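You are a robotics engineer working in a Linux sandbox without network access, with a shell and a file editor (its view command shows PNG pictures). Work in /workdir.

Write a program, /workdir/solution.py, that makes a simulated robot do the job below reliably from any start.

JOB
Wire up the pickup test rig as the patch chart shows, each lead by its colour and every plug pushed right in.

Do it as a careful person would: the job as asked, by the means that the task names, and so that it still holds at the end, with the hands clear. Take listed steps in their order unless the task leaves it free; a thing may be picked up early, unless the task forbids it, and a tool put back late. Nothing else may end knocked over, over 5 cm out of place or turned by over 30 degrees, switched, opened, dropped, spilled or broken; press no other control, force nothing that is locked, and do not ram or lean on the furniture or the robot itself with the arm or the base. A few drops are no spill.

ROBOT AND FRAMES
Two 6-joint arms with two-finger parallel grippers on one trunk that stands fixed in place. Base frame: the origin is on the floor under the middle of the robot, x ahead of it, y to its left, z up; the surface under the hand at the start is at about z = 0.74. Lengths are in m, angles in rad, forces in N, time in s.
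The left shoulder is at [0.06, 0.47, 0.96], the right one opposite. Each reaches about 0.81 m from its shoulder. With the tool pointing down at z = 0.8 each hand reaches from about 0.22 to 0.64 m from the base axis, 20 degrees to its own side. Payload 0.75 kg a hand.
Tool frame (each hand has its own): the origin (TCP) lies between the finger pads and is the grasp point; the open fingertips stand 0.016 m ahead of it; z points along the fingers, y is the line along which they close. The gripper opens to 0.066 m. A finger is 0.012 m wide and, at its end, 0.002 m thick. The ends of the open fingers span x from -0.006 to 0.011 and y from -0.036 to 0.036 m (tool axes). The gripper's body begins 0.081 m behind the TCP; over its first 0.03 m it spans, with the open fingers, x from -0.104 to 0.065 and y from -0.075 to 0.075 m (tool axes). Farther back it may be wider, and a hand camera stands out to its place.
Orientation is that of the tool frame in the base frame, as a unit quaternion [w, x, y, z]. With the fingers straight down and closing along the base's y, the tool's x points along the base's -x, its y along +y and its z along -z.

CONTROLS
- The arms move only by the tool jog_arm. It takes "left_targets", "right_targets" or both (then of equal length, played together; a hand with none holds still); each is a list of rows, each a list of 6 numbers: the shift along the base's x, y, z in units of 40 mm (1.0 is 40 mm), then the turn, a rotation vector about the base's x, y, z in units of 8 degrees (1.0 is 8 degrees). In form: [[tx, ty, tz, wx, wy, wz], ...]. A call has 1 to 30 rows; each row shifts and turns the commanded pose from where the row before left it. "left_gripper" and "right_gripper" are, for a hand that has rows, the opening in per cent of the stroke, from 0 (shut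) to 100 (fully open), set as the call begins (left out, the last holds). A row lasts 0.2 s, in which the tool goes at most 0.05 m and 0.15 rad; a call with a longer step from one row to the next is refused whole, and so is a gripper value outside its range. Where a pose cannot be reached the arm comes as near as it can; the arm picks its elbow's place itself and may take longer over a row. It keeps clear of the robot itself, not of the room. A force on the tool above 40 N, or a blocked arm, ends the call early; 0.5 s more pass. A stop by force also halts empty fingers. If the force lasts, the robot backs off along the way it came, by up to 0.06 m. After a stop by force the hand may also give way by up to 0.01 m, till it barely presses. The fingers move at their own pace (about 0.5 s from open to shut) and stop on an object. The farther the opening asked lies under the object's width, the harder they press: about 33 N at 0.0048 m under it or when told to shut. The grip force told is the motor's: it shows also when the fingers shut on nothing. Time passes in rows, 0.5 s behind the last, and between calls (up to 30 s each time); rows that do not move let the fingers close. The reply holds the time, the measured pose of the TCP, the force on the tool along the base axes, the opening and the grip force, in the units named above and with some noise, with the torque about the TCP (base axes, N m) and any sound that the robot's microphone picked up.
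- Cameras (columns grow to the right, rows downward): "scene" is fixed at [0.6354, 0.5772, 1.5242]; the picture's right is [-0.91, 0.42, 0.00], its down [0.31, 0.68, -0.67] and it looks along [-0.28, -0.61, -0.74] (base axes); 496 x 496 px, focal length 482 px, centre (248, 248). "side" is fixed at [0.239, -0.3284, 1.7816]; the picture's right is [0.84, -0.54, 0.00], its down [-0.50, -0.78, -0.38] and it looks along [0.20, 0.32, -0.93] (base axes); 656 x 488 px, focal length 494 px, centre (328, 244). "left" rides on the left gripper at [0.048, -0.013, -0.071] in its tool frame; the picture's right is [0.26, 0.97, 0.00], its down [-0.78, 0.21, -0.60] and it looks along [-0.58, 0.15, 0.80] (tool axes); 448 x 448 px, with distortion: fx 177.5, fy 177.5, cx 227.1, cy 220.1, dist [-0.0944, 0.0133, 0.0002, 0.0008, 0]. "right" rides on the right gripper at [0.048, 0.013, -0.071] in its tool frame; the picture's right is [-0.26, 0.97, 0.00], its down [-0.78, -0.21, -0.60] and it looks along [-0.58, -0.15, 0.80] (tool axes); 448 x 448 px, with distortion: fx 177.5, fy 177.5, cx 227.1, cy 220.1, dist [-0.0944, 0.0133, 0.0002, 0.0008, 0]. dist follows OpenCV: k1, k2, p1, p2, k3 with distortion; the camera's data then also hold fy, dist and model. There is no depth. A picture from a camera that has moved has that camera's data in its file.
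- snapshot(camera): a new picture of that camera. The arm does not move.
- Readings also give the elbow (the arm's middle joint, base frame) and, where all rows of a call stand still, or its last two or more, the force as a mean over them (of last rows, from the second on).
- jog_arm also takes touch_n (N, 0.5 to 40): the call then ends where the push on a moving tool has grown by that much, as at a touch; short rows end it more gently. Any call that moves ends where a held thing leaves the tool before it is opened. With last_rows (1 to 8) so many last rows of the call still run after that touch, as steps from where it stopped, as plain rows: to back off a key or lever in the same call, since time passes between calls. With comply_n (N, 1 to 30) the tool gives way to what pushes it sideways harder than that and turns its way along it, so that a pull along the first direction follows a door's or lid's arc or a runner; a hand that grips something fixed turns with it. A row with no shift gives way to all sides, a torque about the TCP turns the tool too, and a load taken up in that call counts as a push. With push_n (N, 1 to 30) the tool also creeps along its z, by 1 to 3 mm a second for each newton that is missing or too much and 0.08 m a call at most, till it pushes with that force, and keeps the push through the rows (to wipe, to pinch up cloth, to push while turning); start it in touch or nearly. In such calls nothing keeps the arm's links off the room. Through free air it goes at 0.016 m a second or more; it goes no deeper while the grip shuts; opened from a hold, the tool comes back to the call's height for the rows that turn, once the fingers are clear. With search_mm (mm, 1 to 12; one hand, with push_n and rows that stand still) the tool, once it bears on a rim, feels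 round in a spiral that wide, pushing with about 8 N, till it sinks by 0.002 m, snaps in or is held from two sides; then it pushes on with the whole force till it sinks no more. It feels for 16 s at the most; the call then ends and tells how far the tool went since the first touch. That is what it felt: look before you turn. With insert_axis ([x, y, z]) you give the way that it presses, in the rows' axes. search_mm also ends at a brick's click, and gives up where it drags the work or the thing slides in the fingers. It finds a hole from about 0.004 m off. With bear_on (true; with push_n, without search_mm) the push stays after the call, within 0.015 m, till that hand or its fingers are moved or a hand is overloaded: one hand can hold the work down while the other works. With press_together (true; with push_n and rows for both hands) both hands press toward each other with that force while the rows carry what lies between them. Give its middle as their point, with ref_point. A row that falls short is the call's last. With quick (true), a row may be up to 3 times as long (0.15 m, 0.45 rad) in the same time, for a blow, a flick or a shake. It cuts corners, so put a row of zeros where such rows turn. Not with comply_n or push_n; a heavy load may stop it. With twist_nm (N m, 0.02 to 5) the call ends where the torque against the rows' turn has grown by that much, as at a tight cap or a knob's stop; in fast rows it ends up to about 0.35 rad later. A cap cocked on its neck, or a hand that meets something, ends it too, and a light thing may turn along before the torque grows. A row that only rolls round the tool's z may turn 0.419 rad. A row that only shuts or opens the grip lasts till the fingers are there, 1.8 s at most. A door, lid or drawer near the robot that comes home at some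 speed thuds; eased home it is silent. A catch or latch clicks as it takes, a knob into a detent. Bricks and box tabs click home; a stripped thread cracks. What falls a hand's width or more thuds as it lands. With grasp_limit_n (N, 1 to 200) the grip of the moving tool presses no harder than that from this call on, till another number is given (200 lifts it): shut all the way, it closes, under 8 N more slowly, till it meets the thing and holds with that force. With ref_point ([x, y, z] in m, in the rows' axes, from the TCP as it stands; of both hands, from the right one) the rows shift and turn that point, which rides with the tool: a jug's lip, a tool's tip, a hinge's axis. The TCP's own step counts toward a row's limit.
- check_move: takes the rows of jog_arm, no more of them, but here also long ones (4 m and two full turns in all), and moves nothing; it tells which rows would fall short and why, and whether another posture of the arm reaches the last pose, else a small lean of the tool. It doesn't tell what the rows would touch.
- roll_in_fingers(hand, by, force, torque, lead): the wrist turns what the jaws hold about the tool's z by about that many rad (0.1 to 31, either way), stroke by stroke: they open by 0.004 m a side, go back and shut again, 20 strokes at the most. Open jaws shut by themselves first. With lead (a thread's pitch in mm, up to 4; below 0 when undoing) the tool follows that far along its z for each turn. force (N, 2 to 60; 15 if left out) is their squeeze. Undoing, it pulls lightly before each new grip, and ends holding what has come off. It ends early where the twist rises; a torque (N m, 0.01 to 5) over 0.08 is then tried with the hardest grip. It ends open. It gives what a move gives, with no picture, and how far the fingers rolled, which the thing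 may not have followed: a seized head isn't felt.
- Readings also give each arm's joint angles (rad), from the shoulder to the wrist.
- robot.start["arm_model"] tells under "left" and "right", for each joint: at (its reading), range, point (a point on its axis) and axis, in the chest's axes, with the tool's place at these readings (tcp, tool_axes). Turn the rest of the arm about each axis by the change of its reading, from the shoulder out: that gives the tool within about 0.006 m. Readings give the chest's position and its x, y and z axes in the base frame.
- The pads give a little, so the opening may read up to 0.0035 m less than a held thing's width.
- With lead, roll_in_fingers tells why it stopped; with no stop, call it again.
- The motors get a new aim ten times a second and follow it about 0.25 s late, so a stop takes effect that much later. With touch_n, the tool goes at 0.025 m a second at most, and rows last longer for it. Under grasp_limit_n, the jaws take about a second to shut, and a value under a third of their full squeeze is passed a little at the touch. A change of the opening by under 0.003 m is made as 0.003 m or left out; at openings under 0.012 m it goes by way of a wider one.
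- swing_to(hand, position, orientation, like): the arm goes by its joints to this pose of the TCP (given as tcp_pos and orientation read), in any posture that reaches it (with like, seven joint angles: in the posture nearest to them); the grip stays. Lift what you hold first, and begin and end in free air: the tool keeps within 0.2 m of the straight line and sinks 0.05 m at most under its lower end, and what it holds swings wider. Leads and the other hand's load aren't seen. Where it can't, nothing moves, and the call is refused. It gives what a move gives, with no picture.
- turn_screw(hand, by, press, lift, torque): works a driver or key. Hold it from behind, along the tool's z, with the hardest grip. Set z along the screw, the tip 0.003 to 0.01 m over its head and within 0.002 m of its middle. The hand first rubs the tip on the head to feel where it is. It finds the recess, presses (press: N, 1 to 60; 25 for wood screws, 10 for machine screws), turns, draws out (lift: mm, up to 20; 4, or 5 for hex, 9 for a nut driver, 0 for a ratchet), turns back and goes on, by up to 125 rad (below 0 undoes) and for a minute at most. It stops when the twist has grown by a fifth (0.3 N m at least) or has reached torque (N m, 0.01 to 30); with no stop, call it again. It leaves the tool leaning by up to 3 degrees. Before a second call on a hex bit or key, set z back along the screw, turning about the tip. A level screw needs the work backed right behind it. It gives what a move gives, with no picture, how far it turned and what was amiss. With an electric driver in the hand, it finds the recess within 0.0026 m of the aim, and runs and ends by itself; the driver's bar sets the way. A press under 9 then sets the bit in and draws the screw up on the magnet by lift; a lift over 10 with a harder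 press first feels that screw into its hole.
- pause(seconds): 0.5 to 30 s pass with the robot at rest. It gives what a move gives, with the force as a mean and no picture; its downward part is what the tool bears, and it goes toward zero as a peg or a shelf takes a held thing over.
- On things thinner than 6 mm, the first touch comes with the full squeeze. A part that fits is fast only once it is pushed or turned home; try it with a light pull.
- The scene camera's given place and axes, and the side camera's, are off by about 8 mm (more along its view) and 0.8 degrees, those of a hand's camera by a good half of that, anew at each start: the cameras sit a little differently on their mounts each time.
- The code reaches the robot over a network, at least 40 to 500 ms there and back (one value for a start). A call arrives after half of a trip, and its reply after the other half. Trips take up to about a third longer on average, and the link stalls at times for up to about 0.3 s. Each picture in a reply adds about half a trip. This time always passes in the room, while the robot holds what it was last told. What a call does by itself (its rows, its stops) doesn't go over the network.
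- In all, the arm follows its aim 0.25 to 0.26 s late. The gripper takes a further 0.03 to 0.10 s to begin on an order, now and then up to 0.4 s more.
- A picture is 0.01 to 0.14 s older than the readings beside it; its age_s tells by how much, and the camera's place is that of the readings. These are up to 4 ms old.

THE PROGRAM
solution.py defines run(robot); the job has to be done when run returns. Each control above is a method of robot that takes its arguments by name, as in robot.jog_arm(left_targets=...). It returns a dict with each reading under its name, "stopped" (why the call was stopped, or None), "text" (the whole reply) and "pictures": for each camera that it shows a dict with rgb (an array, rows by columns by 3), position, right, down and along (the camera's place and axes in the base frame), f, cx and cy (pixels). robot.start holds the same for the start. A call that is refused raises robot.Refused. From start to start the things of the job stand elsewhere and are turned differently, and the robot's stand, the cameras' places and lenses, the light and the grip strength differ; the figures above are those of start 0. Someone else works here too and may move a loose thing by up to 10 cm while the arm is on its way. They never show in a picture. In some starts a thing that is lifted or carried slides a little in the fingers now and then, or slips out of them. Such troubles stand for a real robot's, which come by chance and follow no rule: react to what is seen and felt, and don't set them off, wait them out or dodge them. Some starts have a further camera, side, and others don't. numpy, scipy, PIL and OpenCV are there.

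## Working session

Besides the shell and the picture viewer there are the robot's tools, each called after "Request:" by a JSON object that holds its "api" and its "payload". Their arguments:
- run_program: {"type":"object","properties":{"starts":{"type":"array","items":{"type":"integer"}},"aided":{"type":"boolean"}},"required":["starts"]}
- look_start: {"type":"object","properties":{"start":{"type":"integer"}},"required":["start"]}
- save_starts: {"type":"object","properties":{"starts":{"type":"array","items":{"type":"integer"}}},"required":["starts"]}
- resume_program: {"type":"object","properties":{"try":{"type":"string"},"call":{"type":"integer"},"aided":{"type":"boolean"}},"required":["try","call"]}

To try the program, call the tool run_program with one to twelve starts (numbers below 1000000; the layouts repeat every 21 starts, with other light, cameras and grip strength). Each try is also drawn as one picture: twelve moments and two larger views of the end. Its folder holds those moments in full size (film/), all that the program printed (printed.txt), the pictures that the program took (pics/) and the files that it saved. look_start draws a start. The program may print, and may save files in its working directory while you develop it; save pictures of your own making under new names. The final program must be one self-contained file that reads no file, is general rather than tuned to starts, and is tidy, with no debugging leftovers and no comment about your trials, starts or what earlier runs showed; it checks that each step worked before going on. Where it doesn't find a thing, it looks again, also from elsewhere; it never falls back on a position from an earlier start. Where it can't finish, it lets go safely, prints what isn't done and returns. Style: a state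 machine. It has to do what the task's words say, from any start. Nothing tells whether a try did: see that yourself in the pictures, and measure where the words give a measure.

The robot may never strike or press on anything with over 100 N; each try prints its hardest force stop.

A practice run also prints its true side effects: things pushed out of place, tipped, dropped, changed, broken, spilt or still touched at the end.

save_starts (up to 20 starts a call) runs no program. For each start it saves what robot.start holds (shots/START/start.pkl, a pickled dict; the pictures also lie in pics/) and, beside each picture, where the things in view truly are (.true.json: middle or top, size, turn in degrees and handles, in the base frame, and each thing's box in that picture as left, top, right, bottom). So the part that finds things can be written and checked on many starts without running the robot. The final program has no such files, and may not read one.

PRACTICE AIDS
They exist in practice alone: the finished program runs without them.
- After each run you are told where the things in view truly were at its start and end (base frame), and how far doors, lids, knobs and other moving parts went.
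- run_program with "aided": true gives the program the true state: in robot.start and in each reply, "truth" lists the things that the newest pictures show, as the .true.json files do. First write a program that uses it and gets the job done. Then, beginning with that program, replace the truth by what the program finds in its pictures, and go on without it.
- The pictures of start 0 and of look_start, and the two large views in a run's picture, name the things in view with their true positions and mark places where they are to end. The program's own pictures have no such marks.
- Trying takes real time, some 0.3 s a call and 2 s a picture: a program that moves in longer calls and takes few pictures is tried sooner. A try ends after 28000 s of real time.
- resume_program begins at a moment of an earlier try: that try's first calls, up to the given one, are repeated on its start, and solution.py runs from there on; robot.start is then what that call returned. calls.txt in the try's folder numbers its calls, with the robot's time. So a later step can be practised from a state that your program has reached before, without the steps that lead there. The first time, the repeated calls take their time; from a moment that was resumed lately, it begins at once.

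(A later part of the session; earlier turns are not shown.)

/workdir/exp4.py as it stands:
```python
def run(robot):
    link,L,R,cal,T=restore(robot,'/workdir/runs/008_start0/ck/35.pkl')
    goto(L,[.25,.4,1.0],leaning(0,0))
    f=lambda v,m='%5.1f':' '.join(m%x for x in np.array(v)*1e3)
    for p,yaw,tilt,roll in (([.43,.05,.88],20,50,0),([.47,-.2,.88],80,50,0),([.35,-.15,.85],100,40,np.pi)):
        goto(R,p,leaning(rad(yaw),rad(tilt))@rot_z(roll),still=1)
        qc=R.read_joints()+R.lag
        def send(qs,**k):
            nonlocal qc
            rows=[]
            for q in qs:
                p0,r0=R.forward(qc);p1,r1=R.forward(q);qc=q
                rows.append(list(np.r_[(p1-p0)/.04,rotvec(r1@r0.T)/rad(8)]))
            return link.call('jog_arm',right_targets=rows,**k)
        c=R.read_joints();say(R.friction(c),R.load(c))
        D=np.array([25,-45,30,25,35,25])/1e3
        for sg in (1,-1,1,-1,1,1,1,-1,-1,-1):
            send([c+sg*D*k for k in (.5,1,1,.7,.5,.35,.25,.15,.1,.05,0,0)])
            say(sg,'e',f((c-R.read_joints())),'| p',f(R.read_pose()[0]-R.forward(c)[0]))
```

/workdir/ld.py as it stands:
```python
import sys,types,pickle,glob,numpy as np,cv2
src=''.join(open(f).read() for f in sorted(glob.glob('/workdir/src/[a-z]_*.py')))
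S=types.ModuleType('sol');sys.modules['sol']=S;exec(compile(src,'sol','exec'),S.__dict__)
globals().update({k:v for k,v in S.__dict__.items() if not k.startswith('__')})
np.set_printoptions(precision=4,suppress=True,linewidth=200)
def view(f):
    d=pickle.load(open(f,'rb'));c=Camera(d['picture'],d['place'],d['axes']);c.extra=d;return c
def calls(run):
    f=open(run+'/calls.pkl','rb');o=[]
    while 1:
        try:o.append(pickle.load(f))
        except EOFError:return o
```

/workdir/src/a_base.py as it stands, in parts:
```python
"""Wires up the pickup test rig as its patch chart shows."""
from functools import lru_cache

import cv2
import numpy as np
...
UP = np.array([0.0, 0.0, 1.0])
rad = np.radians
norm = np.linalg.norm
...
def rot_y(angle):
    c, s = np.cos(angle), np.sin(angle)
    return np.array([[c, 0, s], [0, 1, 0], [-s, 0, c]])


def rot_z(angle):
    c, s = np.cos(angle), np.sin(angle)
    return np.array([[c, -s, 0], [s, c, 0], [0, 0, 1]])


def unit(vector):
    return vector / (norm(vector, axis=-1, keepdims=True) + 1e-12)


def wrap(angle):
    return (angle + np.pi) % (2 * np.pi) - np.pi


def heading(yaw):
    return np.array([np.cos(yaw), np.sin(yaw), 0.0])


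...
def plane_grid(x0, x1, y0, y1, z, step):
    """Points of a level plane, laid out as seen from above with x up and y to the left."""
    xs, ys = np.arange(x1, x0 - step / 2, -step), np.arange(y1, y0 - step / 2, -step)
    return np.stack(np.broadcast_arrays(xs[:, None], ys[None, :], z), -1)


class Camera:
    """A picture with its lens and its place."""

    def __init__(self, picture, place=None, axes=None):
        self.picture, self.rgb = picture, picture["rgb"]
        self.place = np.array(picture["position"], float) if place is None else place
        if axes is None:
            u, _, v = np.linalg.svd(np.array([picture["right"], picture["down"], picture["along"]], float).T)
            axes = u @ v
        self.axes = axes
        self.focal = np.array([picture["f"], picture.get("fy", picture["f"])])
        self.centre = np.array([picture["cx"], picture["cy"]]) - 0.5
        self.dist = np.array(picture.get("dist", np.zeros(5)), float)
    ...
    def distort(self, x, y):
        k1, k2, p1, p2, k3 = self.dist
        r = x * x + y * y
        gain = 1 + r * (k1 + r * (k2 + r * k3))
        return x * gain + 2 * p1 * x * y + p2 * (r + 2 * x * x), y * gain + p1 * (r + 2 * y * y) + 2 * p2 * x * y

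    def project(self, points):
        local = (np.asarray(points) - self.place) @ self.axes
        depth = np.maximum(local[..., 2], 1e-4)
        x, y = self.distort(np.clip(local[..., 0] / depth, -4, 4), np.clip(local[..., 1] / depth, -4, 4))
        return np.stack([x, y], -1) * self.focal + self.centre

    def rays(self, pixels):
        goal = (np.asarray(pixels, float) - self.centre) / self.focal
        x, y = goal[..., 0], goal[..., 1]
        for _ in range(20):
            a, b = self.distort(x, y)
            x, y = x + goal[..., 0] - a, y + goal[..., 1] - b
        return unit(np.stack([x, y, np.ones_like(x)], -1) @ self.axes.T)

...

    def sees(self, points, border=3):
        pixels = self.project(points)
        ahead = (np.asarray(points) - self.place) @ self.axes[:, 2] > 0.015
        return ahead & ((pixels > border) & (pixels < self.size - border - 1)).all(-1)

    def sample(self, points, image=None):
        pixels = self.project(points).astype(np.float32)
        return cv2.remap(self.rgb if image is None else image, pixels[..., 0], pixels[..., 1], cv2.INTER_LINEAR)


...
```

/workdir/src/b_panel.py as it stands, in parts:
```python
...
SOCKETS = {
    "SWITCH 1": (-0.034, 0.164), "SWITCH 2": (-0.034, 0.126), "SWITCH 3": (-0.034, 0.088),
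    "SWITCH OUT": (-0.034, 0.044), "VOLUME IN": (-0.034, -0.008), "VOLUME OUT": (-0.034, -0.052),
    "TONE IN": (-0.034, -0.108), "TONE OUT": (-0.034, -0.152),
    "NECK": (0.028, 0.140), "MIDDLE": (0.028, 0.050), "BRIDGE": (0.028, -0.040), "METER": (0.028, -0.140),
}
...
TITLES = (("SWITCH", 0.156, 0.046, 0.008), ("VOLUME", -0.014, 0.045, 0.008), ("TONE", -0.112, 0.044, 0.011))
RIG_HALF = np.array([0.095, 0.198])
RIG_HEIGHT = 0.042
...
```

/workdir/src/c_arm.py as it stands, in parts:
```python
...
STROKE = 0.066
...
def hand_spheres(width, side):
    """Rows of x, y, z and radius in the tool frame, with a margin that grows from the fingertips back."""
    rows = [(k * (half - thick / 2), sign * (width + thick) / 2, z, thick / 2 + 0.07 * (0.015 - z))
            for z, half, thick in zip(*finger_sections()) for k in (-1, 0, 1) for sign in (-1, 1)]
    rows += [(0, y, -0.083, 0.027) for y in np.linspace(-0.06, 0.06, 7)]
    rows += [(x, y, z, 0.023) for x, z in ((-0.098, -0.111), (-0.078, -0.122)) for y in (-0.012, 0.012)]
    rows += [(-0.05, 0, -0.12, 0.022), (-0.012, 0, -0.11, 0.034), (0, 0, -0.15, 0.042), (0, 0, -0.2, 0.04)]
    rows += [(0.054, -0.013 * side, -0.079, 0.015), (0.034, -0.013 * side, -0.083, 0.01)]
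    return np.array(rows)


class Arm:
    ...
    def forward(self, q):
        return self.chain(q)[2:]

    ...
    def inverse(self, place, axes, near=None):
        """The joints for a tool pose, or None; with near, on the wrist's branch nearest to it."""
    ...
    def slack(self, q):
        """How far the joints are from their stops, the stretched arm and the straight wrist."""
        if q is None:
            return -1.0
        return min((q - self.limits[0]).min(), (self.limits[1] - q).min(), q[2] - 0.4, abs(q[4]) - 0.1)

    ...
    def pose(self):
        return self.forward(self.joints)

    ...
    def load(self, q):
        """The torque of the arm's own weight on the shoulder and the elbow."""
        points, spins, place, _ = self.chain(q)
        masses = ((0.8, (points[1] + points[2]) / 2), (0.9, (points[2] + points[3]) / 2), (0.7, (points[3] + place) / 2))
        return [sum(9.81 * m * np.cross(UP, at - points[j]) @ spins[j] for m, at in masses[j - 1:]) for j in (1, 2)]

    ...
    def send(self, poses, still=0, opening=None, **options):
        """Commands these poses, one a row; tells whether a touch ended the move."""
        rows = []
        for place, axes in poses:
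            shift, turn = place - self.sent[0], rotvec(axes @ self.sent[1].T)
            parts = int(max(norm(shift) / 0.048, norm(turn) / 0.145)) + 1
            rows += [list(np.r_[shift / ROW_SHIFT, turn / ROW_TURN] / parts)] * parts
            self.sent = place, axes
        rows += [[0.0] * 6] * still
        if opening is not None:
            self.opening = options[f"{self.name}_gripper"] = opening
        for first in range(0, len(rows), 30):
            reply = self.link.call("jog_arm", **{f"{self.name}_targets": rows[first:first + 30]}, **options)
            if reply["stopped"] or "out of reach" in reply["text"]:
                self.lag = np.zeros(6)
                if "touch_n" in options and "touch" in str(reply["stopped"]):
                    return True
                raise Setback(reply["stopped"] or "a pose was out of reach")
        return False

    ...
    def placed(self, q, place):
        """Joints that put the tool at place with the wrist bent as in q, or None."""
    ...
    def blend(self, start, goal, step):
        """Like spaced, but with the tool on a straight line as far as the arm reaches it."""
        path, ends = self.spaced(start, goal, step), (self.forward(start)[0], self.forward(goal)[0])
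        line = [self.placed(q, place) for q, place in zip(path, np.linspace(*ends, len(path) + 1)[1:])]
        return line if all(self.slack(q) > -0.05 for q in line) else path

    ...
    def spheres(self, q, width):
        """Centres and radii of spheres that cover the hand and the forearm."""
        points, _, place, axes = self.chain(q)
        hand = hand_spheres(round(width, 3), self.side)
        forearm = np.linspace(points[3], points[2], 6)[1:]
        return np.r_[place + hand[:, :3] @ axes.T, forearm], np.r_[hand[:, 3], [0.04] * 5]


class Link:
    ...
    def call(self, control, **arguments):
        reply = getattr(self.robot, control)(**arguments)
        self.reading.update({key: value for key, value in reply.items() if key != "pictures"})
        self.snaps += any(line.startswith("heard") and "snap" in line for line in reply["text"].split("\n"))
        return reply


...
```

```bash
cd /workdir && python3 - <<'E'
s=open('src/c_arm.py').read()
s=s.replace('-0.013 * side','0.013 * side')
s=s.replace('''"touch" in str(reply["stopped"])''','''"as much as was asked" in str(reply["stopped"])''')
s=s.replace('''any(line.startswith("heard") and "snap" in line for line in reply["text"].split("\\n"))''','''"snap" in str(reply.get("heard"))''')
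open('src/c_arm.py','w').write(s)
E
cat > src/d_room.py <<'E'
# ---------------------------------------------------------------- the room

class Boxes:
    """Named boxes, each given by its middle, its axes and its half sizes."""

    def __init__(self):
        self.boxes = {}

    def put(self, name, middle, axes, half):
        self.boxes[name] = np.asarray(middle, float), axes, np.asarray(half, float)

    def distance(self, points, without=()):
        """How far each point is from the nearest box; below zero inside one."""
        boxes = [box for name, box in self.boxes.items() if name not in without]
        if not boxes:
            return np.ones(len(points))
        middles, axes, halves = (np.array(column) for column in zip(*boxes))
        beyond = abs((points - middles[:, None]) @ axes) - halves[:, None]
        return (norm(np.maximum(beyond, 0), axis=-1) + np.minimum(beyond.max(-1), 0)).min(0)

    def corners(self, name):
        middle, axes, half = self.boxes[name]
        return middle + (np.array(list(product((-1, 1), repeat=3))) * half) @ axes.T


class Room:
    """What the hands have to keep clear of: hard things, and the space where plugged-in cords stand."""

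    def __init__(self, table):
        self.hard, self.soft = Boxes(), Boxes()
        self.hard.put("stand", (-0.2, 0, 0.4), np.eye(3), (0.375, 0.7, 0.44))
        self.chart = None
        self.update(np.array([0.5, -0.07, table + RIG_HEIGHT, 0.0]), ())

    def update(self, rig, filled):
        """Places the rig and the plugs that stand in it."""
        self.origin, self.axes, self.yaw, self.table = rig[:3], rot_z(rig[3]), rig[3], rig[2] - RIG_HEIGHT
        self.hard.put("table", (0.6, 0, self.table - 0.1), np.eye(3), (1, 1, 0.1))
        self.hard.put("rig", self.to_base((0, 0, -RIG_HEIGHT / 2)), self.axes, (*RIG_HALF, RIG_HEIGHT / 2))
        self.hard.put("pickups", self.to_base((0.07, 0, 0.009)), self.axes, (0.022, 0.185, 0.009))
        for number, place in enumerate(TRIMMERS):
            self.hard.put(f"trimmer {number}", self.to_base((*place, 0.003)), self.axes, (0.005, 0.005, 0.003))
        for name in SOCKETS:
            self.hard.boxes.pop(name, None)
            self.soft.boxes.pop(name, None)
            if name in filled:
                self.hard.put(name, self.socket(name) + 0.02 * UP, self.axes, (0.006, 0.006, 0.02))
                self.soft.put(name, self.socket(name) + 0.05 * UP, self.axes, (0.03, 0.03, 0.05))

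    def to_base(self, point):
        return self.origin + np.asarray(point) @ self.axes.T

    def to_panel(self, point):
        return (point - self.origin) @ self.axes

    def socket(self, name):
        return self.to_base((*SOCKETS[name], 0))

    def level(self, point):
        """The height of the surface under a point."""
        return self.table + RIG_HEIGHT * (abs(self.to_panel(point)[..., :2]) < RIG_HALF).all(-1)

    def clearance(self, arm, q, width, without=()):
        centres, radii = arm.spheres(q, width)
        return (self.hard.distance(centres, without) - radii).min()

    def intrusion(self, arm, q, width, without=()):
        """How deep the hand is among the cords, summed over its spheres."""
        centres, radii = arm.spheres(q, width)
        return np.maximum(radii - self.soft.distance(centres, without), 0).sum()

    def in_sight(self, eye, target):
        return self.hard.distance(np.linspace(eye, target, 30)[:-2], SOCKETS).min() > 0

    def route(self, arm, start, goal, width, step=0.03, allowed=None):
        """The best of some paths that rise, cross over and come down again, or None."""
        p0, p1 = arm.forward(start)[0], arm.forward(goal)[0]
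        least = min(self.clearance(arm, q, width) for q in (start, goal))
        routes = []
        for rise in (None, 0.0, 0.025, 0.05, 0.09, 0.14, 0.2):
            stops = [start, goal]
            if rise is not None:
                height = max(p0[2], p1[2]) + rise
                stops[1:1] = [arm.placed(q, np.r_[p[:2], height]) for q, p in ((start, p0), (goal, p1))]
            if any(arm.slack(q) < -0.05 for q in stops[1:-1]):
                continue
            path = [q for a, b in zip(stops, stops[1:]) if abs(a - b).max() > 1e-3 for q in arm.blend(a, b, step)] or [goal]
            if allowed and not all(allowed(q) for q in path):
                continue
            if min(self.clearance(arm, q, width) for q in path) >= min(least - 0.002, 0.012):
                intrusion = sum(self.intrusion(arm, q, width) for q in path)
                routes.append((len(path) + 40 * intrusion, path))
                if intrusion == 0:
                    break
        return min(routes, key=lambda route: route[0])[1] if routes else None

    def viewpoint(self, arm, target, distances, apart_from=None, along=None):
        """Joints from which the hand's camera has a free view of target, or None.

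        With apart_from, the view is from well aside of that place, across the direction along.
        """
        here, poses = arm.joints, []
        slants = [UP] + [unit(UP + lean * heading(k * np.pi / 4)) for lean in (0.3, 0.6) for k in range(8)]
        for distance, slant in product(distances, slants):
            eye, cost = target + distance * slant, 2 * (1 - slant[2]) + 8 * distance
            if apart_from is not None:
                cost += 8 * max(0.6 - abs(np.cross(slant, unit(apart_from - target)) @ along), 0)
            if not self.in_sight(eye, target):
                continue
            for k in range(12):
                across = unit(np.cross(slant, heading(k * np.pi / 6)))
                axes = np.c_[np.cross(across, -slant), across, -slant] @ rot_y(0.2)
                q = arm.inverse(eye - axes @ arm.mount[0], axes)
                if arm.slack(q) > 0.15:
                    poses.append((cost + 0.3 * norm(q - here), q))
        choices = []
        for cost, q in sorted(poses, key=lambda pose: pose[0]):
            if choices and cost > min(choices, key=lambda choice: choice[0])[0]:
                break
            if self.clearance(arm, q, STROKE) > 0.02:
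                choices.append((cost + 20 * self.intrusion(arm, q, STROKE), q))
        return min(choices, key=lambda choice: choice[0])[1] if choices else None


E
cat > src/e_leads.py <<'E'
# ---------------------------------------------------------------- the leads
# Along a plug, from the middle of its barrel toward the pin.

PIN_TIP, PLUG_TAIL, PLUG_RADIUS, PIN_LENGTH = 0.026, -0.022, 0.006, 0.014
PLUG_PARTS = ((-0.012, 0.012, PLUG_RADIUS), (PLUG_TAIL, -0.012, 0.0036), (-0.03, PLUG_TAIL, 0.002))
HUES = {"red": (2, 0.3), "yellow": (49, 0.26), "green": (132, 0.23), "blue": (-136, 0.26), "purple": (-84, 0.16)}


def outline_mask(camera, points, grow=0):
    mask = np.zeros(camera.rgb.shape[:2], np.uint8)
    points = points[(points - camera.place) @ camera.axes[:, 2] > 0.01]
    if len(points) > 2:
        hull = cv2.convexHull(camera.project(points).clip(-2000, 2000).round().astype(np.int32))
        cv2.fillConvexPoly(mask, hull, 1)
    return cv2.dilate(mask, np.ones((2 * grow + 1,) * 2, np.uint8)) > 0


def box_mask(camera, box):
    """The pixels whose rays meet a box."""
    middle, axes, half = box
    rays, eye = camera.all_rays() @ axes, (camera.place - middle) @ axes
    near, far = np.sort([(sign * half - eye) / np.where(abs(rays) < 1e-9, 1e-9, rays) for sign in (-1, 1)], 0)
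    return (near.max(-1) < far.min(-1)) & (far.min(-1) > 0)


class View:
    """A hand's picture, balanced on the grey table, with a map of each lead's colour."""

    def __init__(self, camera, room):
        self.camera, self.maps = camera, {}
        self.ground = camera.on_level_rays(camera.all_rays(), room.table)
        self.fingers = outline_mask(camera, camera.fingers[0], 1) | outline_mask(camera, camera.fingers[1], 1)
        self.hidden = self.fingers.copy()
        for name, (middle, axes, half) in room.hard.boxes.items():
            if name in ("pickups", "chart", "stand") or name.startswith("trimmer"):
                self.hidden |= box_mask(camera, (middle, axes, half + 0.003))
        self.panel = box_mask(camera, room.hard.boxes["rig"])
        self.on_table = (camera.all_rays()[..., 2] < -0.2) & (abs(self.ground[..., :2] - (0.55, -0.05)) < (0.33, 0.6)).all(-1)
        rgb = cv2.GaussianBlur(camera.rgb.astype(np.float32), (0, 0), 0.7)
        grey = self.on_table & ~self.hidden & ~self.panel
        grey = rgb[grey if grey.sum() > 500 else ~self.fingers]
        self.grey = float(np.median(grey))
        self.rgb = rgb / np.median((grey + 1) / (grey + 1).mean(1, keepdims=True), 0)
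        share = self.rgb / (self.rgb.sum(-1, keepdims=True) + 0.15 * self.grey)
        chroma = share @ np.array([1, -0.5 + 0.866j, -0.5 - 0.866j])
        self.hue, self.saturation = np.angle(chroma), abs(chroma)

    def colour_map(self, colour):
        """From 0 to 1, how much each pixel looks like this lead."""
        if colour not in self.maps:
            if colour == "white":
                light = np.log(np.maximum(self.rgb.min(-1), 0.8 * self.grey)).astype(np.float32)
                size = int(np.clip(0.024 * self.camera.focal[0] / (self.camera.place[2] - self.ground[0, 0, 2]), 15, 61))
                around = cv2.morphologyEx(light, cv2.MORPH_OPEN, np.ones((size, size), np.uint8))
                score = (light - around - 0.06) / 0.3 * np.clip((0.09 - self.saturation) / 0.04, 0, 1)
            else:
                hue, saturation = HUES[colour]
                off = np.degrees(abs(wrap(self.hue - rad(hue))))
                score = (self.saturation / saturation - 0.15) / 0.7 * np.clip((17 - off) / 7, 0, 1)
            self.maps[colour] = (np.clip(score, 0, 1) * ~self.hidden).astype(np.float32)
        return self.maps[colour]

    def evidence(self, colour):
        """The colour's map, and as a second channel the weight of each pixel: none where something else covers it."""
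        if (colour, "weighted") not in self.maps:
            others = sum(self.colour_map(other) for other in HUES if other != colour)
            self.maps[colour, "weighted"] = np.dstack([self.colour_map(colour), np.clip(1 - 2 * others, 0, 1) * ~self.hidden])
        return self.maps[colour, "weighted"].astype(np.float32)

    def blobs(self, colour, room):
        """Where this colour is as thick as a barrel, as points at the height of a lying plug; thickest first."""
        mask = cv2.morphologyEx((self.colour_map(colour) > 0.45).astype(np.uint8), cv2.MORPH_CLOSE, np.ones((3, 3), np.uint8))
        radius = cv2.GaussianBlur(cv2.distanceTransform(mask, cv2.DIST_L2, 5), (0, 0), 1)
        peaks = np.argwhere((radius == cv2.dilate(radius, np.ones((7, 7), np.uint8))) & (radius > 1.5) & (self.on_table | self.panel))
        found = []
        for i, j in peaks:
            point = self.camera.on_level([j, i], room.table + PLUG_RADIUS + RIG_HEIGHT * self.panel[i, j])
            depth = (point - self.camera.place) @ self.camera.axes[:, 2]
            found.append((radius[i, j] * depth / self.camera.focal[0], point))
        points = []
        for thickness, point in sorted(found, key=lambda blob: -blob[0]):
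            if 0.0032 < thickness < 0.02 and all(norm(point - other) > 0.015 for other in points):
                points.append(point)
        return points

    def likeness(self, colour, middles, directions, step):
        """For each of many poses of a plug, how well its outline correlates with the colour's map."""
        sight = middles - self.camera.place
        blur = (0.7 * norm(sight, axis=1) / self.camera.focal[0] + 0.2 * step)[:, None, None]
        sight = unit(sight)
        side = unit(np.cross(sight, directions))
        cosine = (sight * directions).sum(1)[:, None, None]
        sine = np.sqrt(np.maximum(1 - cosine ** 2, 1e-4))
        u = np.arange(-0.011, 0.01101, step)[None, :, None]
        v = np.linspace(-0.026 * sine - 0.008 * abs(cosine), 0.018 * sine + 0.01 * abs(cosine), int(0.048 / step), axis=2)[..., 0]
        outside = np.min([np.maximum(abs(u) - r, abs(v - (a + b) / 2 * sine) - (b - a) / 2 * sine
                                     - abs(cosine) * np.sqrt(np.maximum(r * r - u * u, 0))) for a, b, r in PLUG_PARTS], 0)
        model = np.clip(0.5 - outside / (3 * blur), 0, 1).reshape(len(middles), -1)
        depth = np.clip(v / sine, PLUG_TAIL, 0.012) * cosine
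        points = middles[:, None, None] + sum(length[..., None] * way[:, None, None] for length, way in
                                              ((u, side), (v, np.cross(side, sight)), (depth, sight)))
        seen, weight = self.camera.sample(points.reshape(len(middles), -1, 3), self.evidence(colour)).transpose(2, 0, 1)
        total = weight.sum(1, keepdims=True) + 1e-6
        seen, model = (a - (a * weight).sum(1, keepdims=True) / total for a in (seen, model))
        spread = ((seen * seen + 0.01) * weight).sum(1) * (model * model * weight).sum(1)
        return (seen * model * weight).sum(1) / np.sqrt(spread + 1e-9) * np.minimum(weight.mean(1) / 0.4, 1)


class Plug:
    """The middle of a plug's barrel, the way that its pin points, and how well the pictures bear that out."""

    def __init__(self, middle, direction, score=0.0):
        self.middle, self.direction, self.score = middle, direction, score

    @property
    def axes(self):
        """Toward the pin, level across the plug, and square to both downward."""
        across = unit(np.cross(self.direction, UP) + 1e-9)
        return np.c_[self.direction, across, np.cross(self.direction, across)]

    @property
    def yaw(self):
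        return np.arctan2(self.direction[1], self.direction[0])

    @property
    def dip(self):
        return -np.arcsin(self.direction[2])

    def at(self, along):
        return self.middle + along * self.direction

    def refined(self, views, colour, spread, rounds=6):
        """The best-fitting pose nearby; spread holds the shifts along the plug's axes, its swing and its dip."""
        random, axes = np.random.default_rng(0), self.axes
        mean, root = np.zeros(5), np.diag(spread)
        for _ in range(rounds):
            trials = mean + random.standard_normal((80, 5)) @ root
            trials[0] = mean
            middles = self.middle + trials[:, :3] @ axes.T
            directions = unit(self.direction + trials[:, 3:] @ axes[:, 1:].T)
            scores = np.mean([view.likeness(colour, middles, directions, 0.0012) for view in views], 0)
            best = trials[np.argsort(-scores)[:12]]
            root = np.linalg.qr(np.r_[(best - best.mean(0)) / 3, 0.35 * root], "r")
            mean = best.mean(0)
        return Plug(self.middle + axes @ mean[:3], unit(self.direction + axes[:, 1:] @ mean[3:]), scores.max())


def best_pose(views, colour, middles, directions):
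    middles, directions = (np.array(column) for column in zip(*product(middles, directions)))
    scores = np.mean([view.likeness(colour, middles, directions, 0.0022) for view in views], 0)
    return Plug(middles[scores.argmax()], directions[scores.argmax()], scores.max())


def lying_plug(view, colour, point):
    """The plug that best fits a blob of one view, taken to lie flat."""
    middles = point + 0.005 * np.array([(0, 0, 0), (1, 0, 0), (-1, 0, 0), (0, 1, 0), (0, -1, 0)])
    plug = best_pose([view], colour, middles, [heading(k * np.pi / 12) for k in range(24)])
    return plug.refined([view], colour, (0.003, 0.002, 0, 0.12, 0), 4)


def spatial_plug(views, colour, point, table):
    """The plug that best fits a blob of the last view in all the views, however it lies or hangs."""
    eye = views[-1].camera.place
    heights = np.arange(table + 0.003, min(table + 0.13, eye[2] - 0.06), 0.003)
    line = eye + (point - eye) * ((heights - eye[2]) / (point[2] - eye[2]))[:, None]
    thick = np.min([view.camera.sample(line[None], cv2.blur(view.colour_map(colour), (7, 7)))[0] for view in views], 0)
    directions = [np.cos(dip) * heading(yaw) - np.sin(dip) * UP for dip in rad([-20, 0, 20, 40, 60, 80])
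                  for yaw in np.linspace(0, 2 * np.pi, int(20 * np.cos(dip)) + 2)[1:]]
    plug = best_pose(views, colour, line[np.argsort(-thick)[:8]], directions)
    return plug.refined(views, colour, (0.003, 0.002, 0.003, 0.15, 0.2), 8)


E
python3 - <<'E'
s=open('/workdir/src/a_base.py').read()
s=s.replace('from functools import lru_cache\n','from functools import lru_cache\nfrom itertools import permutations, product\n')
a=s.index('    def rays(self, pixels):');b=s.index('    def sees(')
s=s[:a]+'''    def undistort(self, pixels):
        goal = (np.asarray(pixels, float) - self.centre) / self.focal
        x, y = goal[..., 0], goal[..., 1]
        for _ in range(20):
            a, b = self.distort(x, y)
            x, y = x + goal[..., 0] - a, y + goal[..., 1] - b
        return np.stack([x, y, np.ones_like(x)], -1)

    def all_rays(self):
        lens = (*self.focal, *self.centre, *self.dist, *self.size)
        if lens not in self.lenses:
            self.lenses[lens] = unit(self.undistort(np.stack(np.meshgrid(*map(np.arange, self.size)), -1)))
        return self.lenses[lens] @ self.axes.T

    def on_level_rays(self, rays, z):
        return self.place + rays * ((z - self.place[2]) / np.minimum(rays[..., 2], -1e-3))[..., None]

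    def on_level(self, pixels, z):
        return self.on_level_rays(unit(self.undistort(pixels)) @ self.axes.T, z)

'''+s[b:]
s=s.replace('''    """A picture with its lens and its place."""
''','''    """A picture with its lens and its place."""

    lenses = {}
''')
open('/workdir/src/a_base.py','w').write(s)
s=open('/workdir/src/b_panel.py').read()
s=s.replace('RIG_HALF =','TRIMMERS = ((-0.076, -0.061), (-0.076, -0.161))\nRIG_HALF =')
open('/workdir/src/b_panel.py','w').write(s)
E
cat > t7.py <<'E'
from ld import *
link,L,R,cal,T=pickle.load(open('runs/008_start0/ck/35.pkl','rb'))
import glob
room=Room(.74);room.update(cal.rig,())
ims=[]
for f in ['runs/008_start0/views/0037_far.pkl','runs/019_start0/views/0039_g.pkl']:
    c=view(f);g=plane_grid(-.11,.11,-.21,.21,0,.0005)
    im=c.sample(room.to_base(g))[...,::-1].copy()
    for x in range(-10,11,2): cv2.putText(im,str(x),(0,int((.11-x/100)/.0005)),0,.35,(0,255,255));im[int((.11-x/100)/.0005),::4]=(0,255,255)
    for y in range(-20,21,2): cv2.putText(im,str(y),(int((.21-y/100)/.0005),10),0,.35,(0,255,255));im[::4,int((.21-y/100)/.0005)]=(0,255,255)
    ims.append(im)
cv2.imwrite('v/a.png',np.hstack(ims))
E
python3 t7.py; ls runs/007_start4/pics | head -30
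```

```text
000_left.json
000_left.png
000_right.json
000_right.png
000_scene.json
000_scene.png
000_side.json
000_side.png
```

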